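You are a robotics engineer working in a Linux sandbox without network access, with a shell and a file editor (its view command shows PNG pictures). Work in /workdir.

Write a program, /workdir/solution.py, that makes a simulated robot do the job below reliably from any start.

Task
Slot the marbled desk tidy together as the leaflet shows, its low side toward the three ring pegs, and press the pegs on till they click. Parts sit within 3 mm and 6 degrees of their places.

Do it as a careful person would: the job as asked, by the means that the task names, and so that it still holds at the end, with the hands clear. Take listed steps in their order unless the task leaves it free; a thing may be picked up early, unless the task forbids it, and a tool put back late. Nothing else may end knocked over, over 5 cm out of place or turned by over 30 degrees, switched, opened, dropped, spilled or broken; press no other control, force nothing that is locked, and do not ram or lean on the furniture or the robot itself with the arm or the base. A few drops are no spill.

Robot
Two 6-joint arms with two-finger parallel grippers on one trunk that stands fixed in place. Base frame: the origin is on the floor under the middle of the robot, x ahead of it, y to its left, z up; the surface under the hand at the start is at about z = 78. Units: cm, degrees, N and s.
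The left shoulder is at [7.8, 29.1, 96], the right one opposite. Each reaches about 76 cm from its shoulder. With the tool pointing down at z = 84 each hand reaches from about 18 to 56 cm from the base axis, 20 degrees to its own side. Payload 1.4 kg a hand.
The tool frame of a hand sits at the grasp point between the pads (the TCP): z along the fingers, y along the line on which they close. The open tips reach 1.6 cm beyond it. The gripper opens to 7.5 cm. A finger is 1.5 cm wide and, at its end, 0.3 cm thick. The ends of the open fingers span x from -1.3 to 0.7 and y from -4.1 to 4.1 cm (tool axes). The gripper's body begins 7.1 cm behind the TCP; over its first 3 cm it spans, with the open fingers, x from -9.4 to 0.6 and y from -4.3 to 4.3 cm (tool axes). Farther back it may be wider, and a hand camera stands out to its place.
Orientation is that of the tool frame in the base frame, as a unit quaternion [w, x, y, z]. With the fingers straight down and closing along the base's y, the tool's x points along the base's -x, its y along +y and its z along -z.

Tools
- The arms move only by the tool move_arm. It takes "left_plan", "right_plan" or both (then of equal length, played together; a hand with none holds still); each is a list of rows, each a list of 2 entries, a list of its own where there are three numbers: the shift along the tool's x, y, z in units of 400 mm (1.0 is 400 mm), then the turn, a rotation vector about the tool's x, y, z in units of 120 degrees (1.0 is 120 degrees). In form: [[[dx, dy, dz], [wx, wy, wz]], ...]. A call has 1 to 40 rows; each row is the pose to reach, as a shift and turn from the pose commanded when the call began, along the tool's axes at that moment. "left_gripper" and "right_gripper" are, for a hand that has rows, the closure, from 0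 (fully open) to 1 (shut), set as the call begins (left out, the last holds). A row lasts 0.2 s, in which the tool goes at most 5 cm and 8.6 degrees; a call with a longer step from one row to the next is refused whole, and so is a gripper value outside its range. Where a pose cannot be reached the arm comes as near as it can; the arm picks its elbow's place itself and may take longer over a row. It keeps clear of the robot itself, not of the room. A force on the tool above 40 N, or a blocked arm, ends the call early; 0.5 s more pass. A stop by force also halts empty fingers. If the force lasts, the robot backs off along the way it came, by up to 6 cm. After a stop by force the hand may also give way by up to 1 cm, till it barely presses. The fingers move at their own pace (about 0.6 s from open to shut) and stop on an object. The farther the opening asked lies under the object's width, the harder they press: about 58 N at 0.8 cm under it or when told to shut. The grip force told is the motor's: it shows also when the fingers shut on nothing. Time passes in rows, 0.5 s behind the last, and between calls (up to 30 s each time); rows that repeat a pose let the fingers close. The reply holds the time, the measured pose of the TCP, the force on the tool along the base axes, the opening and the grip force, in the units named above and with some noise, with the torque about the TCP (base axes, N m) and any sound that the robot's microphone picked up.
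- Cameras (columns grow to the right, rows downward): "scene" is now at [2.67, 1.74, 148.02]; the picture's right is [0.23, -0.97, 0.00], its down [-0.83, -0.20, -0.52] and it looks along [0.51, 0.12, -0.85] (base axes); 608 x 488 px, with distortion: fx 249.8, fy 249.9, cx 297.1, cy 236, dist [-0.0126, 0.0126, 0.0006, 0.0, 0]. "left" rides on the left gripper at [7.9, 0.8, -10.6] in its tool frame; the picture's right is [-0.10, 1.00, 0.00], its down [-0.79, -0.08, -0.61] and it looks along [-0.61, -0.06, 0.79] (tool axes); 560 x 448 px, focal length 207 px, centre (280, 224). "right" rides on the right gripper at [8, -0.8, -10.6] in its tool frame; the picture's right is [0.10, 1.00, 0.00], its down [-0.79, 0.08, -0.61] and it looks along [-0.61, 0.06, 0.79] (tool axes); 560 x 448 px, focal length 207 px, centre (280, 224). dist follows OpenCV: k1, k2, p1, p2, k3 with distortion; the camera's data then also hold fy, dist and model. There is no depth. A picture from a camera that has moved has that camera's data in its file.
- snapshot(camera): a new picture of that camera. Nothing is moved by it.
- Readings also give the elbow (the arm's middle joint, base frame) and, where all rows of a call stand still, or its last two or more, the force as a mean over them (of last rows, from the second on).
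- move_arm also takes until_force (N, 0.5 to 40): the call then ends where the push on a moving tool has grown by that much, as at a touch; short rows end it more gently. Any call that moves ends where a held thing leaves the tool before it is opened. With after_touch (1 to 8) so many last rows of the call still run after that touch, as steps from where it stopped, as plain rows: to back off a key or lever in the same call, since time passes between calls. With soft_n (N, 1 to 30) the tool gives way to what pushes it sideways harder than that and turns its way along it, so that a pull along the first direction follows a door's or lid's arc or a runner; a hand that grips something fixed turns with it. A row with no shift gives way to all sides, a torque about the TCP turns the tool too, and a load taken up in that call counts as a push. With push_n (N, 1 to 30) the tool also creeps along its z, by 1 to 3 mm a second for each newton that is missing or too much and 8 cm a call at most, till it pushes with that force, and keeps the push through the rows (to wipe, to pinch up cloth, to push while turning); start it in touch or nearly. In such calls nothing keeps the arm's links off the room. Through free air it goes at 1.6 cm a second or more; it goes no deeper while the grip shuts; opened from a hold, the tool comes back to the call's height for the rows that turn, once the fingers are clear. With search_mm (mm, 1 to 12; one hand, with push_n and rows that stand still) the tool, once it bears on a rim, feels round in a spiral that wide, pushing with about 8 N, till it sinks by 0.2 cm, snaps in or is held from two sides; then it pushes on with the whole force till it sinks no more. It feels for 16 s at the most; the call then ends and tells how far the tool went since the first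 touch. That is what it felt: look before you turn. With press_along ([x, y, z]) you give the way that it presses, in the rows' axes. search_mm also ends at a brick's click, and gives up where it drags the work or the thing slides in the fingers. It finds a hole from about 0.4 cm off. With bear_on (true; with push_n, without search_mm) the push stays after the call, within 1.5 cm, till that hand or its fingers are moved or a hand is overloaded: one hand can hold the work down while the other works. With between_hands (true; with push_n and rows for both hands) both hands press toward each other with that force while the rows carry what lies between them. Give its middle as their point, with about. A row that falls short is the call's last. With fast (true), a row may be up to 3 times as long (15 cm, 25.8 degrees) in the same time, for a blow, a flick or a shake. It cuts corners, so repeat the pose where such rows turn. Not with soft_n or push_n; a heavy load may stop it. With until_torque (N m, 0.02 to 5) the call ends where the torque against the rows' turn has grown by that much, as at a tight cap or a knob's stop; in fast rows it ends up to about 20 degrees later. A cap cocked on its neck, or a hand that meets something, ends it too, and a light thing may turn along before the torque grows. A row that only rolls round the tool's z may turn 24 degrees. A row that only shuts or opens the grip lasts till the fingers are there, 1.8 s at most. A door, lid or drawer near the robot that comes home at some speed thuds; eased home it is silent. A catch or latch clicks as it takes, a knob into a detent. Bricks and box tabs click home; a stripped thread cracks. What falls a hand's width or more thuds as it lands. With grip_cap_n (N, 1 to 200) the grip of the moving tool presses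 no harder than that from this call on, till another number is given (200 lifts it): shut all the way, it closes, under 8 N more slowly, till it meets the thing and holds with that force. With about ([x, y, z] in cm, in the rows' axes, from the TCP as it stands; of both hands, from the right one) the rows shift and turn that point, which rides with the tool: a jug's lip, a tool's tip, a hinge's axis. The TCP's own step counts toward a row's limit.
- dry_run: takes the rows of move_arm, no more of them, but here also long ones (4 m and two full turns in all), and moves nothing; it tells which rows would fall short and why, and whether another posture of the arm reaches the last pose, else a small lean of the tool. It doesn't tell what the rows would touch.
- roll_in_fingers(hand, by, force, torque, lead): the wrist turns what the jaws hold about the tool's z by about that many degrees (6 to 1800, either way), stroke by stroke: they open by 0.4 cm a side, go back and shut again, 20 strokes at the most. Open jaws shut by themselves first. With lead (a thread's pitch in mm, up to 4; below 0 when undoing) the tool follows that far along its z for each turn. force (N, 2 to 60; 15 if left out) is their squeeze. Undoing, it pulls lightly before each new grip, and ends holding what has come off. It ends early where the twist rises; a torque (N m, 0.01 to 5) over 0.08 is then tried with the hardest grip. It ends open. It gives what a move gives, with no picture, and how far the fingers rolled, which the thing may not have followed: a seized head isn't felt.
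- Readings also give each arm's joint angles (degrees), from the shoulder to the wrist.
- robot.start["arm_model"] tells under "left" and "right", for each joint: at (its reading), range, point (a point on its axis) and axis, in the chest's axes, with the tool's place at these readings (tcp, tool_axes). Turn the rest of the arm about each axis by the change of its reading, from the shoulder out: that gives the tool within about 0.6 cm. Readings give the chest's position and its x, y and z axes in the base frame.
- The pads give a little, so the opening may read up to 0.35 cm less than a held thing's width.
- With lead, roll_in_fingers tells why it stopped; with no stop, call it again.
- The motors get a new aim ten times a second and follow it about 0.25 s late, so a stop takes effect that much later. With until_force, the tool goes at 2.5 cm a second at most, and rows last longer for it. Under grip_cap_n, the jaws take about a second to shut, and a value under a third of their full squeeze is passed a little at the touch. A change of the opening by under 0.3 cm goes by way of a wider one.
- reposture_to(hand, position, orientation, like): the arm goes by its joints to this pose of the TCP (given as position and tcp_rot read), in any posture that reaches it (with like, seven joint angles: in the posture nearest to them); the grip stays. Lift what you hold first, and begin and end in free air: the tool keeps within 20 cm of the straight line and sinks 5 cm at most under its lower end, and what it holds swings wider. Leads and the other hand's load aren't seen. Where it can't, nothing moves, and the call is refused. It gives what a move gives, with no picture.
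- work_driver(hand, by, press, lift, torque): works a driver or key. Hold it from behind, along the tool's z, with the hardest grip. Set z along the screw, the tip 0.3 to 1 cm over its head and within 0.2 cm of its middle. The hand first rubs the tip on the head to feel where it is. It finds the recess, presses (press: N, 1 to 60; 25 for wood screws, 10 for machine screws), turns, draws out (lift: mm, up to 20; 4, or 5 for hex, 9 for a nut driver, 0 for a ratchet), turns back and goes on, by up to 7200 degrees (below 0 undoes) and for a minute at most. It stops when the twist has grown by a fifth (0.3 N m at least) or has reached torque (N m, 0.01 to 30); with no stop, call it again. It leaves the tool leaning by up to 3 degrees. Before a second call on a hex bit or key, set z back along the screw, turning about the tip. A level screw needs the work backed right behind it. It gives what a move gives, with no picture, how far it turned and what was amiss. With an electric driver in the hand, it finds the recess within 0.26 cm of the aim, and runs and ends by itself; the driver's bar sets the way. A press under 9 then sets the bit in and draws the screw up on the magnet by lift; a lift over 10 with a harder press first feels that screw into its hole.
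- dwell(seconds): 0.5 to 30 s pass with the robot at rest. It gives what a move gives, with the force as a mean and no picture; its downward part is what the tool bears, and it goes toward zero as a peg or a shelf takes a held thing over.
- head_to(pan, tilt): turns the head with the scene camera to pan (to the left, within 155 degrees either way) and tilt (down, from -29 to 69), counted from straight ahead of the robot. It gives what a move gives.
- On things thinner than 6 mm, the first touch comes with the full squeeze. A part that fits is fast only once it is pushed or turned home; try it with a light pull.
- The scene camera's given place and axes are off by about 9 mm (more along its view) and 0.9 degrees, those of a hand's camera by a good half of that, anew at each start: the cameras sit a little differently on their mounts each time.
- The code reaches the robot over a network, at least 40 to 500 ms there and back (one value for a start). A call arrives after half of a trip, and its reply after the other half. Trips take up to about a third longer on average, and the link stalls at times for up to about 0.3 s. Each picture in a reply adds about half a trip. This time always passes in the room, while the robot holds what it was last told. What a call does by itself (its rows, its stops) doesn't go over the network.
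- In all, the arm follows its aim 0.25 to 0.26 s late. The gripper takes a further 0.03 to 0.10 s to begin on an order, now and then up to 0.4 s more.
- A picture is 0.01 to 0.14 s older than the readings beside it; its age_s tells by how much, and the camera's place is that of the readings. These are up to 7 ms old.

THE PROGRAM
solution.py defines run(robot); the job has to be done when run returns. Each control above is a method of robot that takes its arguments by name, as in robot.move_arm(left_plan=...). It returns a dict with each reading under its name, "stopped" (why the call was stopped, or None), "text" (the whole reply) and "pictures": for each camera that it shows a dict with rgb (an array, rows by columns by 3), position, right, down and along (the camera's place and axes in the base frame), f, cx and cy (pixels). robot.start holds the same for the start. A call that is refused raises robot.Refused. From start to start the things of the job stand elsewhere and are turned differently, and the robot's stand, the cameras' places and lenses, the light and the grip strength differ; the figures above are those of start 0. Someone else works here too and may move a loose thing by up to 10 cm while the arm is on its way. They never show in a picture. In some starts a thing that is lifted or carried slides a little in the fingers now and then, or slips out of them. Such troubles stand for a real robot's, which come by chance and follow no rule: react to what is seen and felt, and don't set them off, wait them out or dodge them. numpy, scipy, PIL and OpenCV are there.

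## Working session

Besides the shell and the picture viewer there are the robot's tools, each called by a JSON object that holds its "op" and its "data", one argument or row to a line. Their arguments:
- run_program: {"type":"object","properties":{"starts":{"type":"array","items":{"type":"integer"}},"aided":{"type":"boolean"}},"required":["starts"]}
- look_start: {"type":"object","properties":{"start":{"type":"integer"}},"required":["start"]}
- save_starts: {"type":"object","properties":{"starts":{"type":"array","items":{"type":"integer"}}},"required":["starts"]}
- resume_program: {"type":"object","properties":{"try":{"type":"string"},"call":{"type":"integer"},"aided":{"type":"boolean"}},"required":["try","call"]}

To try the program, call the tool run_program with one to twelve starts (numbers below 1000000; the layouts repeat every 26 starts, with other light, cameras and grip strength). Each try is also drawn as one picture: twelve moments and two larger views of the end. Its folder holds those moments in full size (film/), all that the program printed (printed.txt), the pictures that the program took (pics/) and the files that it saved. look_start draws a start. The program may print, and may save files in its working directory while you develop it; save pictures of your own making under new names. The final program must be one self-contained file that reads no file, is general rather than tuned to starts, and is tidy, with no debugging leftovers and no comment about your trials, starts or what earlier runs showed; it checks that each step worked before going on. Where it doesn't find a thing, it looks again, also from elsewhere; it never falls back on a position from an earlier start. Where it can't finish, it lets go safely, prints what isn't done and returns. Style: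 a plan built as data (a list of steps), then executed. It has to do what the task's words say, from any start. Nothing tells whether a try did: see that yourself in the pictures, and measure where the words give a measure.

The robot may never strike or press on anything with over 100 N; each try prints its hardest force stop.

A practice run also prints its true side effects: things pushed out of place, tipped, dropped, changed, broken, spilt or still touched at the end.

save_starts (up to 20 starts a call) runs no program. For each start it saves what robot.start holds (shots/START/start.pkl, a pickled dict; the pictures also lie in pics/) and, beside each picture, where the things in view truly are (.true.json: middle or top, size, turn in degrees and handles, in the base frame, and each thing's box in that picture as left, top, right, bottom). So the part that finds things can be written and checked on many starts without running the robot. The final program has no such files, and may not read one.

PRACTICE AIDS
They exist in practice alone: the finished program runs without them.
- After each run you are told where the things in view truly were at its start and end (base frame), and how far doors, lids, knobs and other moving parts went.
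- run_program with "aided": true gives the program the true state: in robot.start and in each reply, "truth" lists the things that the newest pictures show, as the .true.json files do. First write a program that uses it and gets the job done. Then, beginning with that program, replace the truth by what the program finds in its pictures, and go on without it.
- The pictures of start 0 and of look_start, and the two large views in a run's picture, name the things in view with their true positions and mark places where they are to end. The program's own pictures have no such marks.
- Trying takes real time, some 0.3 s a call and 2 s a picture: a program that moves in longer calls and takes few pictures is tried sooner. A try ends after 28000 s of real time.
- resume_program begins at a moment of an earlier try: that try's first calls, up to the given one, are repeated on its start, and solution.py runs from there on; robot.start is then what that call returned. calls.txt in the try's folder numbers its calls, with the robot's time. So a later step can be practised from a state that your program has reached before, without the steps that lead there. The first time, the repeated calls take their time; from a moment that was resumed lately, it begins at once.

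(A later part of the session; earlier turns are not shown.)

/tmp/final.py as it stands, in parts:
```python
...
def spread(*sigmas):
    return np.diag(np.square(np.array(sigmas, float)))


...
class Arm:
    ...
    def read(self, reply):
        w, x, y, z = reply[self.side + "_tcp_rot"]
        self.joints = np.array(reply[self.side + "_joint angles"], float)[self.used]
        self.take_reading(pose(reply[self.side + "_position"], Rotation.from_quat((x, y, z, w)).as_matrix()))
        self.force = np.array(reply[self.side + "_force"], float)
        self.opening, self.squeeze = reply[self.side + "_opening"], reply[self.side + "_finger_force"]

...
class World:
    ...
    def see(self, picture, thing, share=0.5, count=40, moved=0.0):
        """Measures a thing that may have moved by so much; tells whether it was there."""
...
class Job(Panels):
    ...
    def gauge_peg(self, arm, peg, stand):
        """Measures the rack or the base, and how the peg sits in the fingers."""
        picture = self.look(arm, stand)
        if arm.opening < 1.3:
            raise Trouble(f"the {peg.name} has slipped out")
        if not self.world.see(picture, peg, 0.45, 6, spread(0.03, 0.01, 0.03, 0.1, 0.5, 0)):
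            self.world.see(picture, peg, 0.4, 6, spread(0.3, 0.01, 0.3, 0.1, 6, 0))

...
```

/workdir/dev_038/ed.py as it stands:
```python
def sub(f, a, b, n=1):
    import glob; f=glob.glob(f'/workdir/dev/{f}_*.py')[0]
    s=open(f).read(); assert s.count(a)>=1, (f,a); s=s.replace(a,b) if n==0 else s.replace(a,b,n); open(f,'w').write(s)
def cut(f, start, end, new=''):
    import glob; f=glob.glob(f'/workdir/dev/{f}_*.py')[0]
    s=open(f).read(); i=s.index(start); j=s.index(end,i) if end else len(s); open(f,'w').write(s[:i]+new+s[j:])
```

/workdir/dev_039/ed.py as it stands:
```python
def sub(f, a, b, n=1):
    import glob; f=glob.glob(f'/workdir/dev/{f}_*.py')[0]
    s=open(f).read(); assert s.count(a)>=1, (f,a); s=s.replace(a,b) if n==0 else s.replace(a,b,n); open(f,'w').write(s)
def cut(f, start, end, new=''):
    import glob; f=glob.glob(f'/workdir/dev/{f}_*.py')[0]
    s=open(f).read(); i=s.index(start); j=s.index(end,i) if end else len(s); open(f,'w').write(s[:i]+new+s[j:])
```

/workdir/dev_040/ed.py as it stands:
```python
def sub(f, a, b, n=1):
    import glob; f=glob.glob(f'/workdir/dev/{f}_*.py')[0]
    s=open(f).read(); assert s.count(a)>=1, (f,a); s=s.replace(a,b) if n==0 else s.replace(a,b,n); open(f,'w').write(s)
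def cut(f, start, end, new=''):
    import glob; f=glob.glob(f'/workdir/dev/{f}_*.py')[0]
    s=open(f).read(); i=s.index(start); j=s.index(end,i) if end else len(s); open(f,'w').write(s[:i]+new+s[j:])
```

```bash
cd /workdir; python3 - <<'E'
exec(open('dev/ed.py').read())
sub('p8','self.world.see(picture, peg, 0.4, 6, spread(0.3, 0.01, 0.3, 0.1, 6, 0))','self.world.see(picture, peg, 0.62, 9, spread(0.3, 0.01, 0.3, 0.1, 6, 0))')
E
rm -rf dev_041; mkdir dev_041; cp dev/p?_*.py dev_041/; python3 dev/final.py; wc solution.py; sed -n 1,520p solution.py
```

```text
never read: []
never called: ['run']
long lines: 0 max 120 total 2091
  2090  12441 103414 solution.py
"""Builds the marbled desk tidy: three long panels, four cross panels, three ring pegs.

The arms' readings are several degrees off, so every part is measured in the pictures of the
hand cameras, by fitting a model of its edges, and the hands are steered by what is measured.
Lengths are in cm, angles in degrees, and poses are 4 x 4 matrices.
"""
from contextlib import suppress
from itertools import chain, product, zip_longest

import cv2
import numpy as np
from scipy.spatial.transform import Rotation

# ---------------------------------------------------------------- poses

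RAD = np.pi / 180


def turn(vector):
    return cv2.Rodrigues(np.asarray(vector, float) * RAD)[0]


def turn_of(matrix):
    return Rotation.from_matrix(matrix[:3, :3]).as_rotvec(degrees=True)


def pose(position=(0, 0, 0), rotation=None):
    out = np.eye(4)
    out[:3, 3] = position
    if rotation is not None:
        out[:3, :3] = rotation
    return out


def shift(x=0.0, y=0.0, z=0.0):
    return pose((x, y, z))


def spin(x=0.0, y=0.0, z=0.0):
    return pose(rotation=turn((x, y, z)))


def step(six):
    return pose(six[:3], turn(six[3:]))


def six_of(frame):
    return np.r_[frame[:3, 3], turn_of(frame)]


def inv(frame):
    return pose(-frame[:3, :3].T @ frame[:3, 3], frame[:3, :3].T)


def apply(frame, points):
    return np.asarray(points, float) @ frame[:3, :3].T + frame[:3, 3]


def flat(x, y, z, yaw):
    return pose((x, y, z), turn((0, 0, yaw)))


def yaw_of(frame):
    return np.arctan2(frame[1, 0], frame[0, 0]) / RAD


def wrap(angle):
    return (angle + 180) % 360 - 180


def unit(vectors):
    return vectors / np.maximum(np.linalg.norm(vectors, axis=-1, keepdims=True), 1e-9)


def cross_matrix(v):
    return np.array([[0, -v[2], v[1]], [v[2], 0, -v[0]], [-v[1], v[0], 0]])


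def adjoint(frame):
    """Carries a small step (shift, turn) given in this frame's axes into its parent's."""
    out = np.zeros((6, 6))
    out[:3, :3] = out[3:, 3:] = frame[:3, :3]
    out[:3, 3:] = cross_matrix(frame[:3, 3]) @ frame[:3, :3] * RAD
    return out


def spread(*sigmas):
    return np.diag(np.square(np.array(sigmas, float)))


def grid(*axes):
    return np.stack(np.meshgrid(*axes, indexing="ij"), -1).reshape(-1, len(axes))


def span(limit, pitch):
    count = int(round(limit / pitch))
    return np.arange(-count, count + 1) * pitch


def steps(sixes):
    out = np.tile(np.eye(4), (len(sixes), 1, 1))
    out[:, :3, 3] = sixes[:, :3]
    out[:, :3, :3] = Rotation.from_rotvec(sixes[:, 3:], degrees=True).as_matrix()
    return out


# ---------------------------------------------------------------- the kit

THICK = 0.5                                   # of every panel
SLOT = 0.61                                   # width of slots and grooves
CHAMFER = 0.2
LONG_HALF, CROSS_HALF = 8.0, 5.4
LONG_SLOTS = (-6.6, -2.2, 2.2, 6.6)
LONG_SLOT_FLOOR, CROSS_SLOT_DEPTH = 3.1, 2.45
CROSS_SLOTS = (-4.2, 0.0, 4.2)
HEIGHT = {"blue": 8.7, "yellow": 7.2, "pink": 5.7, "teal": 6.5}     # at the panel's middle
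CROSS_SLOPE = 1.5 / 4.2
BASE_HALF, BASE_HEIGHT = (9.0, 8.0), 1.5      # the base's frame lies on its top face
GROOVE_Y = {"blue": 5.4, "yellow": 1.2, "pink": -3.0}
GROOVE_HALF, GROOVE_DEPTH = 8.04, 0.6
LEAN = 8.3                                    # of a long panel that has tipped over in its groove
STUD_X, STUD_Y, STUD_RADIUS, STUD_HEIGHT = (-4.4, 0.0, 4.4), -6.2, 0.3, 0.55
PEG_RADIUS, PEG_HEIGHT = 0.9, 2.2
BOARD_HALF, BOARD_HEIGHT = (9.5, 18.5), 0.9   # the rack's frame lies on its board
RACK_Y = tuple(15.8 - 4.4 * i for i in range(7))
RAIL_HALF, RAIL_HEIGHT, RAIL_GAP, RAIL_THICK = 5.0, 2.0, 0.7, 0.6


class Shape:
    """Edges to look for, and convex blocks that hide what lies behind them.

    An edge is (start, end, normal of one face, normal of the other, colour). With two equal
    normals it is a marking on a face, and they point away from the named colour.
    """

    def __init__(self, edges=(), blocks=(), rounds=()):
        self.edges, self.blocks, self.rounds = list(edges), list(blocks), list(rounds)

    def __add__(self, other):
        return Shape(self.edges + other.edges, self.blocks + other.blocks, self.rounds + other.rounds)


def block(x, y, z, slope=0.0):
    """Six half-spaces (n, d), n . p <= d; the top may rise along x."""
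    return np.array([[-1, 0, 0, -x[0]], [1, 0, 0, x[1]], [0, -1, 0, -y[0]], [0, 1, 0, y[1]],
                     [0, 0, -1, -z[0]], [-slope, 0, 1, z[1]]], float)


def prism_edges(outline, y, colour):
    """The edges of an anticlockwise outline in x and z that is drawn out between two y."""
    points = np.array([(x, 0, z) for x, z in outline], float)
    along = unit(np.roll(points, -1, 0) - points)
    normals = np.c_[along[:, 2], np.zeros(len(points)), -along[:, 0]]
    edges = []
    for i, point in enumerate(points):
        following = points[(i + 1) % len(points)]
        for level, face in zip(y, (-1, 1)):
            edges.append((point + (0, level, 0), following + (0, level, 0), normals[i], (0, face, 0), colour))
        if np.cross(along[i - 1], along[i])[1] < 0:
            edges.append((point + (0, y[0], 0), point + (0, y[1], 0), normals[i - 1], normals[i], colour))
    return edges


def box(x, y, z, colour=None):
    outline = [(x[0], z[0]), (x[1], z[0]), (x[1], z[1]), (x[0], z[1])]
    return Shape(prism_edges(outline, y, colour) if colour else [], [block(x, y, z)])


def slot_outline(x, mouth, floor):
    """One slot, passed from -x to +x if it opens downward, else from +x to -x."""
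    way = np.sign(floor - mouth)
    half = [(SLOT / 2 + CHAMFER, mouth), (SLOT / 2, mouth + way * CHAMFER), (SLOT / 2, floor)]
    return [(x - way * dx, z) for dx, z in half] + [(x + way * dx, z) for dx, z in half[::-1]]


def teeth(half, slots):
    ends = [-half] + [x + side * SLOT / 2 for x in slots for side in (-1, 1)] + [half]
    return list(zip(ends[::2], ends[1::2]))


def panel_shape(colour):
    """A panel's frame lies in the middle of its lower edge; a cross panel is high at +x."""
    y, top = (-THICK / 2, THICK / 2), HEIGHT[colour]
    if colour == "teal":
        half = CROSS_HALF
        outline = [(-half, 0)] + [p for x in CROSS_SLOTS for p in slot_outline(x, 0, CROSS_SLOT_DEPTH)]
        outline += [(half, 0), (half, top + half * CROSS_SLOPE), (-half, top - half * CROSS_SLOPE)]
        blocks = [block((-half, half), y, (CROSS_SLOT_DEPTH, top), CROSS_SLOPE)]
        blocks += [block(x, y, (0, CROSS_SLOT_DEPTH)) for x in teeth(half, CROSS_SLOTS)]
    else:
        half = LONG_HALF
        outline = [(-half, 0), (half, 0), (half, top)]
        outline += [p for x in LONG_SLOTS[::-1] for p in slot_outline(x, top, LONG_SLOT_FLOOR)] + [(-half, top)]
        blocks = [block((-half, half), y, (0, LONG_SLOT_FLOOR))]
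        blocks += [block(x, y, (LONG_SLOT_FLOOR, top)) for x in teeth(half, LONG_SLOTS)]
    return Shape(prism_edges(outline, y, colour), blocks)


def marking(x, y, colour, inside):
    """A rectangle on the plane z = 0 with the colour inside it or outside it."""
    corners = np.array([(x[0], y[0], 0), (x[1], y[0], 0), (x[1], y[1], 0), (x[0], y[1], 0)], float)
    outward = np.array([(0, -1, 0), (1, 0, 0), (0, 1, 0), (-1, 0, 0)], float) * (1 if inside else -1)
    return Shape([(corners[i], corners[(i + 1) % 4], outward[i], outward[i], colour) for i in range(4)])


def base_shape(free_grooves, free_studs):
    x, y = (-BASE_HALF[0], BASE_HALF[0]), (-BASE_HALF[1], BASE_HALF[1])
    shape = marking(x, y, "rim", True) + box(x, y, (-BASE_HEIGHT, -0.05))
    for colour in free_grooves:
        middle = GROOVE_Y[colour]
        shape += marking((-GROOVE_HALF, GROOVE_HALF), (middle - SLOT / 2, middle + SLOT / 2), "white", False)
    for stud in free_studs:
        shape += Shape(rounds=[((stud, STUD_Y, 0), ((STUD_RADIUS, 0), (STUD_RADIUS, STUD_HEIGHT - 0.2)), "brass")])
    return shape


def rack_shape():
    x, y = (-BOARD_HALF[0], BOARD_HALF[0]), (-BOARD_HALF[1], BOARD_HALF[1])
    shape = box(x, y, (-BOARD_HEIGHT, 0), "wood")
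    for middle in RACK_Y:
        for near in (middle + RAIL_GAP / 2, middle - RAIL_GAP / 2 - RAIL_THICK):
            shape += box((-RAIL_HALF, RAIL_HALF), (near, near + RAIL_THICK), (0, RAIL_HEIGHT))
    return shape


def peg_shape(colour):
    """A peg's frame lies in the middle of its foot."""
    profile = ((PEG_RADIUS - 0.06, 0), (PEG_RADIUS, 0.06),
               (PEG_RADIUS, PEG_HEIGHT - 0.25), (PEG_RADIUS - 0.25, PEG_HEIGHT))
    inner = PEG_RADIUS * 0.7
    return Shape(blocks=[block((-inner, inner), (-inner, inner), (0, PEG_HEIGHT - 0.2))],
                 rounds=[((0, 0, 0), profile, "red" if colour == "orange" else colour)])


# A finger in the tool's axes, y counted outward from its pad: its outer front edge and the pad's rear edge.
FINGER_FRONT = np.array([(0.75, 0.18, 1.07), (0.75, 0.40, -0.13), (0.75, 0.58, -1.23),
                         (0.75, 1.06, -2.43), (0.75, 1.66, -3.83), (0.75, 2.24, -5.23)])
FINGER_REAR = np.array([(-1.30, 0, 0.77), (-2.19, 0, -0.43), (-3.13, 0, -1.93), (-3.98, 0, -3.23)])
FINGER_END = np.array([(0.4, 0, 1.57), (-0.4, 0, 1.57)])
FINGER_ROOT = np.array([(0.75, 2.6, -6.2), (0.75, 2.6, -7.1), (-5.0, 0, -7.1)])
TIP = 1.6


def finger(points, opening, side):
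    return (points + (0, opening / 2, 0)) * (1, side, 1)


def fingers_shape(opening):
    edges = []
    for side in (-1, 1):
        for line, normal in ((FINGER_FRONT, (0, side, 0)), (FINGER_REAR, (0, -side, 0)), (FINGER_END, (0, -side, 1))):
            points = finger(line, opening, side)
            edges += [(a, b, normal, normal, "dark") for a, b in zip(points, points[1:])]
    return Shape(edges)


def gripper_shape(opening):
    """What a gripper and its wrist hide from another camera."""
    wide = opening / 2
    return (box((-2.2, 0.9), (-wide - 0.7, wide + 0.7), (-1, TIP + 0.1))
            + box((-5, 0.9), (-wide - 2.3, wide + 2.3), (-7, -1))
            + box((-9.5, 2), (-5, 5), (-26, -7)) + box((2, 10.5), (-3, 3), (-14, -8.5)))


def filled(corners, pitch):
    """Points all over a four-cornered face."""
    a, b, c, d = np.array(corners, float)
    counts = [int(np.linalg.norm(sides, axis=1).max() / pitch) + 2 for sides in ((a - b, d - c), (a - d, b - c))]
    u, v = grid(*(np.linspace(0, 1, count) for count in counts)).T[..., None]
    return (a * (1 - u) + b * u) * (1 - v) + (d * (1 - u) + c * u) * v


# A finger's cross-sections: z, x of its rear and front edge, and its thickness.
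FINGER_CUTS = ((1.57, -0.4, 0.4, 0.2), (1.0, -1.15, 0.75, 0.3), (-0.3, -2.1, 0.75, 0.45), (-1.3, -2.8, 0.75, 0.6),
               (-3.3, -4.0, 0.75, 1.45), (-7.1, -5.0, 0.75, 2.6))
FINGER_POINTS = np.vstack([filled([(r, t * out, z), (f, t * out, z), (g, u * out, w), (s, u * out, w)], 0.4 - z / 8)
                           for (z, r, f, t), (w, s, g, u) in zip(FINGER_CUTS, FINGER_CUTS[1:]) for out in (0, 1)])
# Faces of the gripper's body and of its camera: x and z of two edges, and half the width.
BODY_FACES = ((-9.6, -6.9, 0.8, -6.9, 4.6), (-9.6, -6.9, -9.6, -12, 4.6), (0.8, -8.5, 6.2, -11.6, 1.5),
              (6.2, -11.6, 9.8, -9.1, 3.0), (9.8, -9.1, 11.3, -11.1, 3.0))
BODY_POINTS = np.vstack([filled([(x, -wide, z), (x, wide, z), (u, wide, w), (u, -wide, w)], 1.0)
                         for x, z, u, w, wide in BODY_FACES])


def hand_points(opening):
    return np.vstack([finger(FINGER_POINTS, opening, -1), finger(FINGER_POINTS, opening, 1), BODY_POINTS])


# ---------------------------------------------------------------- fitting shapes to pictures

# Colour: hue, its tolerance, and the least saturation, after white balance.
COLOURS = {"teal": (172, 30, 0.30), "blue": (225, 18, 0.30), "pink": (332, 22, 0.25),
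           "yellow": (57, 13, 0.32), "wood": (37, 14, 0.25), "orange": (19, 12, 0.5),
           "purple": (273, 30, 0.2), "brass": (44, 18, 0.35)}
KINDS = list(COLOURS) + ["white", "rim", "dark", "red"]
GAMMA = 2.6


class Picture:
    """One picture. The list whites gathers the colour cast that the same camera has shown so far."""

    def __init__(self, data, whites=None):
        self.f = np.array([data["f"], data.get("fy", data["f"])], float)
        self.centre = np.array([data["cx"], data["cy"]], float) - 0.5
        self.dist = np.asarray(data.get("dist", np.zeros(5)), float)
        u, _, v = np.linalg.svd(np.array([data["right"], data["down"], data["along"]], float).T)
        self.camera = pose(data["position"], u @ v)
        rgb = np.asarray(data["rgb"], np.float32)
        few = rgb[::4, ::4].reshape(-1, 3)
        high, low = few.max(1), few.min(1)
        grey = few[(low > 0.65 * high) & (high > np.percentile(high, 50)) & (high < 250)]
        whites = [] if whites is None else whites
        whites.append(np.median(grey / grey.mean(1, keepdims=True), 0) if len(grey) > 100 else np.ones(3))
        self.rgb = (rgb / np.median(whites, 0)).astype(np.float32)
        self.light = (np.maximum(self.rgb, 1) / 255) ** GAMMA     # in which a blurred edge keeps its place
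        self.hsv = cv2.cvtColor(cv2.GaussianBlur(self.rgb, (0, 0), 0.7) / 255, cv2.COLOR_RGB2HSV)
        self.clipped = np.clip((cv2.GaussianBlur(rgb.max(2), (0, 0), 0.7) - 225) / 20, 0, 1)
        self.free = np.ones(rgb.shape[:2], np.uint8)      # where the gripper hides nothing
        self.maps = {}

    def project(self, points):
        """Pixels of points that are given in the camera's axes."""
        xy = points[..., :2] / np.maximum(points[..., 2:], 0.5)
        if self.dist.any():
            k1, k2, p1, p2, k3 = self.dist
            xy = np.clip(xy, -2, 2)
            x, y = xy[..., 0], xy[..., 1]
            r2 = x * x + y * y
            radial = 1 + r2 * (k1 + r2 * (k2 + r2 * k3))
            xy = np.stack([x * radial + 2 * p1 * x * y + p2 * (r2 + 2 * x * x),
                           y * radial + p1 * (r2 + 2 * y * y) + 2 * p2 * x * y], -1)
        return xy * self.f + self.centre

    def rays(self, pixels):
        matrix = np.array([[self.f[0], 0, self.centre[0]], [0, self.f[1], self.centre[1]], [0, 0, 1]])
        xy = cv2.undistortPoints(np.asarray(pixels, float).reshape(-1, 1, 2), matrix, self.dist)[:, 0]
        return np.c_[xy, np.ones(len(xy))] @ self.camera[:3, :3].T

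    def on_level(self, pixels, z):
        rays, eye = self.rays(pixels), self.camera[:3, 3]
        return eye + rays * (z - eye[2]) / np.minimum(rays[:, 2:], -1e-3)

    def shows(self, pixels, margin=3):
        size = np.array(self.free.shape[::-1])
        inside = ((pixels >= margin) & (pixels <= size - 1 - margin)).all(-1)
        index = np.clip(np.rint(pixels), 0, size - 1).astype(int)
        return inside & (self.free[index[..., 1], index[..., 0]] > 0)

    def likeness(self, kind):
        """How much each pixel looks like that colour, from 0 to 1; for white, its lightness."""
        if kind not in self.maps:
            hue, saturation, value = cv2.split(self.hsv)
            if kind in COLOURS:
                middle, tolerance, least = COLOURS[kind]
                drift = self.clipped * (60 + 120 * (middle // 120) - middle) * 0.6      # toward yellow, cyan or magenta
                like = np.clip(2.5 - 2 * np.abs(wrap(hue - middle - drift)) / (tolerance + np.abs(drift)), 0, 1)
                like *= np.clip((saturation - least * (1 - 0.4 * self.clipped)) / 0.15 + 0.7, 0, 1)
                like *= np.clip(value / 0.04 - 0.5, 0, 1)
            elif kind == "red":      # sets orange off from wood
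                red, green, _ = cv2.split(cv2.GaussianBlur(self.rgb, (0, 0), 0.7) + 10)
                like = self.likeness("orange") + 2 * np.log(red / green).clip(0, 0.6)
            elif kind == "dark":
                like = -2.0 * np.log(np.clip(self.rgb.max(2), 60, 160))
            else:
                like = np.log(self.rgb.min(2) + 12) * (1.5 if kind == "white" else 6.0)
            self.maps[kind] = like.astype(np.float32)
        return self.maps[kind]


def read_at(image, pixels):
    xy = pixels.astype(np.float32)
    return cv2.remap(image, xy[..., 0], xy[..., 1], cv2.INTER_LINEAR, borderMode=cv2.BORDER_REPLICATE)


def round_edges(foot, profile, colour, eye):
    """The outline of a turned body, as seen from the eye, in short edges."""
    angles = np.arange(24) * 15 * RAD
    ring = np.c_[np.cos(angles), np.sin(angles), np.zeros(24)]
    points = np.vstack([ring * radius + (0, 0, z) for radius, z in profile]) + foot
    ahead = unit(points.mean(0) - eye)
    side = unit(np.cross(ahead, (0.3, 0.5, 0.1)))
    seen = (points - eye) @ np.array([side, np.cross(ahead, side)]).T / ((points - eye) @ ahead)[:, None]
    hull = points[cv2.convexHull((seen * 1000).astype(np.float32), returnPoints=False).ravel()]
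    edges = []
    for start, end in zip(hull, np.roll(hull, -1, 0)):
        outward = unit(np.cross(end - start, start - eye))
        outward *= np.sign(outward @ (start - points.mean(0)))
        edges.append((start, end, outward, outward, colour))
    return edges


def hidden(points, eye, parts):
    """Which of the points lie behind a block of the parts, each a (shape, pose)."""
    out = np.zeros(len(points), bool)
    for shape, frame in parts:
        if shape.blocks:
            planes, back = np.array(shape.blocks), inv(frame)
            start = apply(back, points)
            rate = np.einsum("bpk,nk->nbp", planes[..., :3], apply(back, eye) - start)
            room = planes[..., 3] - np.einsum("bpk,nk->nbp", planes[..., :3], start)
            when = room / np.where(np.abs(rate) < 1e-9, 1e-9, rate)
            enter = np.where(rate < -1e-9, when, 0).max(2).clip(0)
            leave = np.where(rate >= -1e-9, when, 1).min(2).clip(None, 1)
            out |= (enter < leave).any(1)
    return out


class Outline:
    """Points on the visible outline of a body (a list of parts) with that pose in the camera."""

    def __init__(self, picture, body, frame, others=(), spacing=4.0, clip=True):
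        eye = inv(frame)[:3, 3]
        rows = []
        for number, (shape, place) in enumerate(body):
            local_eye = apply(inv(place), eye)
            edges = shape.edges + [e for r in shape.rounds for e in round_edges(*r, local_eye)]
            if not edges:
                continue
            start, end, one, other = (np.array([e[i] for e in edges], float) for i in range(4))
            view = local_eye - start
            kinds = np.array([KINDS.index(e[4]) for e in edges])
            facing = (one * view).sum(1) > 0, (other * view).sum(1) > 0
            keep = (facing[0] != facing[1]) | (one == other).all(1)
            ends = apply(frame @ place, np.array([start, end]))
            length = np.linalg.norm(np.diff(picture.project(ends), axis=0)[0], axis=1)
            count = np.where(keep & (length > 1.5), np.clip(np.rint(length / spacing), 1, 70), 0).astype(int)
            which = np.repeat(np.arange(len(edges)), count)
            part = (np.arange(len(which)) - np.repeat(np.cumsum(count) - count, count) + 0.5) / count[which]
            rotation = place[:3, :3].T
            rows.append(np.c_[apply(place, start[which] + part[:, None] * (end - start)[which]),
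                              unit(end - start)[which] @ rotation, unit(one + other)[which] @ rotation,
                              kinds[which], np.full(len(which), number), count[which]])
        rows = np.vstack(rows) if rows else np.zeros((0, 12))
        seen = apply(frame, rows[:, :3])
        keep = seen[:, 2] > 2
        if clip:
            keep &= picture.shows(picture.project(seen))
        rows = rows[keep]
        across = unit(np.cross(rows[:, 3:6], rows[:, :3] - eye))
        across *= np.sign((across * rows[:, 6:9]).sum(1, keepdims=True))
        keep = ~hidden(rows[:, :3] + 0.04 * across, eye, body)
        for side in (-0.15, 0.15):
            beside = apply(frame, rows[:, :3] + side * across)
            keep &= ~hidden(beside - 0.45 * unit(beside), np.zeros(3), others)
        rows = rows[keep]
        self.points, self.along, self.across = rows[:, :3], rows[:, 3:6], across[keep]
        self.kind, self.part = rows[:, 9].astype(int), rows[:, 10].astype(int)
        self.weight = np.minimum(1, 12 / rows[:, 11]) ** 0.5      # a long edge shares its errors

    def in_picture(self, picture, frame):
        """Pixels, outward normals, and how the former move along the latter with a step of the body."""
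        seen = apply(frame, self.points)
        pixels = picture.project(seen)
        tangent = unit(picture.project(seen + 0.01 * self.along @ frame[:3, :3].T) - pixels)
        normal = tangent[:, ::-1] * (1, -1)
        outward = picture.project(seen + 0.01 * self.across @ frame[:3, :3].T) - pixels
        normal *= np.where((normal * outward).sum(1, keepdims=True) < 0, -1, 1)
        gain = normal * picture.f / seen[:, 2:]
        gain = np.c_[gain, -(gain * seen[:, :2]).sum(1) / seen[:, 2]] @ frame[:3, :3]
        return pixels, normal, np.c_[gain, np.cross(self.points, gain) * RAD]


def edge_profiles(picture, outline, pixels, normal, reach):
    """Offsets along each normal, and how much the picture looks like that edge at each of them."""
    offsets = np.arange(-reach - 2, reach + 2.01, 0.5)
    line = pixels[:, None] + offsets[:, None] * normal[:, None]
    tangent = (normal[:, ::-1] * (1, -1))[:, None]
    colour = sum(read_at(picture.light, line + t * tangent) for t in (-1, 0, 1)) / 3
    change = colour[:, 5:-3] - colour[:, 3:-5]
    slope = np.sqrt((change ** 2).mean(2))
    level = colour[:, 4:-4].mean(2)
    level = GAMMA * level * (1 + 0.1 * level ** (-1 / GAMMA))
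    agree = np.zeros_like(slope)
    for kind in np.unique(outline.kind):
        rows = outline.kind == kind
        like = read_at(picture.likeness(KINDS[kind]), line[rows])
        agree[rows] = np.clip(like[:, :-8] - like[:, 8:], 0, 1)
        if KINDS[kind] in ("white", "rim"):
            slope[rows] = np.maximum(-change[rows].mean(2), 0)
    strength = slope / (slope + 0.04 * level) * (0.12 + 0.88 * agree) * picture.shows(line[:, 4:-4], 1)
    return offsets[4:-4], slope, strength


def edge_offsets(offsets, slope, strength, expected, sigma):
    """The likeliest edge near the expected offset, to a fraction of a pixel, and its strength."""
    peak = (slope[:, 1:-1] >= slope[:, :-2]) & (slope[:, 1:-1] > slope[:, 2:])
    near = np.exp(-0.5 * ((offsets[1:-1] - expected[:, None]) / sigma) ** 2)
    best = (strength[:, 1:-1] * peak * near).argmax(1) + 1
    rows = np.arange(len(best))
    before, at, after = (slope[rows, best + i] for i in (-1, 0, 1))
    fraction = np.clip((before - after) / np.minimum(before - 2 * at + after, -1e-6) / 2, -0.5, 0.5)
    return offsets[best] + 0.5 * fraction, strength[rows, best] * peak[rows, best - 1]


class Fit:
    """A body's pose in the camera, how its parts have tipped, the information on both, and how much of it was seen."""

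    def __init__(self, frame, tipped, information, hits):
        self.frame, self.tipped, self.information = frame, tipped, information
        self.count = int(hits.sum())
        self.share = self.count / max(len(hits), 1)
        self.score = self.count * self.share ** 2


EDGE_NOISE = 0.7      # pixels


def fit(picture, body, guess, covariance, others=(), reaches=(6, 3, 2), start=None):
    """Moves the body's pose in the camera from the guess till its outline lies on the picture's edges.

    Rows of the covariance beyond the sixth let the body's further parts tip about their own x.
    """
    frame = guess if start is None else start
    prior, tipped = np.linalg.inv(covariance), np.zeros(len(covariance) - 6)
    for reach in reaches:
        parts = [(shape, place @ spin(x=by)) for (shape, place), by in zip_longest(body, (0, *tipped), fillvalue=0)]
        outline = Outline(picture, parts, frame, others)
        if len(outline.points) < 6:
            return Fit(frame, tipped, 0 * prior, np.zeros(len(outline.points), bool))
        pixels, normal, gain = outline.in_picture(picture, frame)
```

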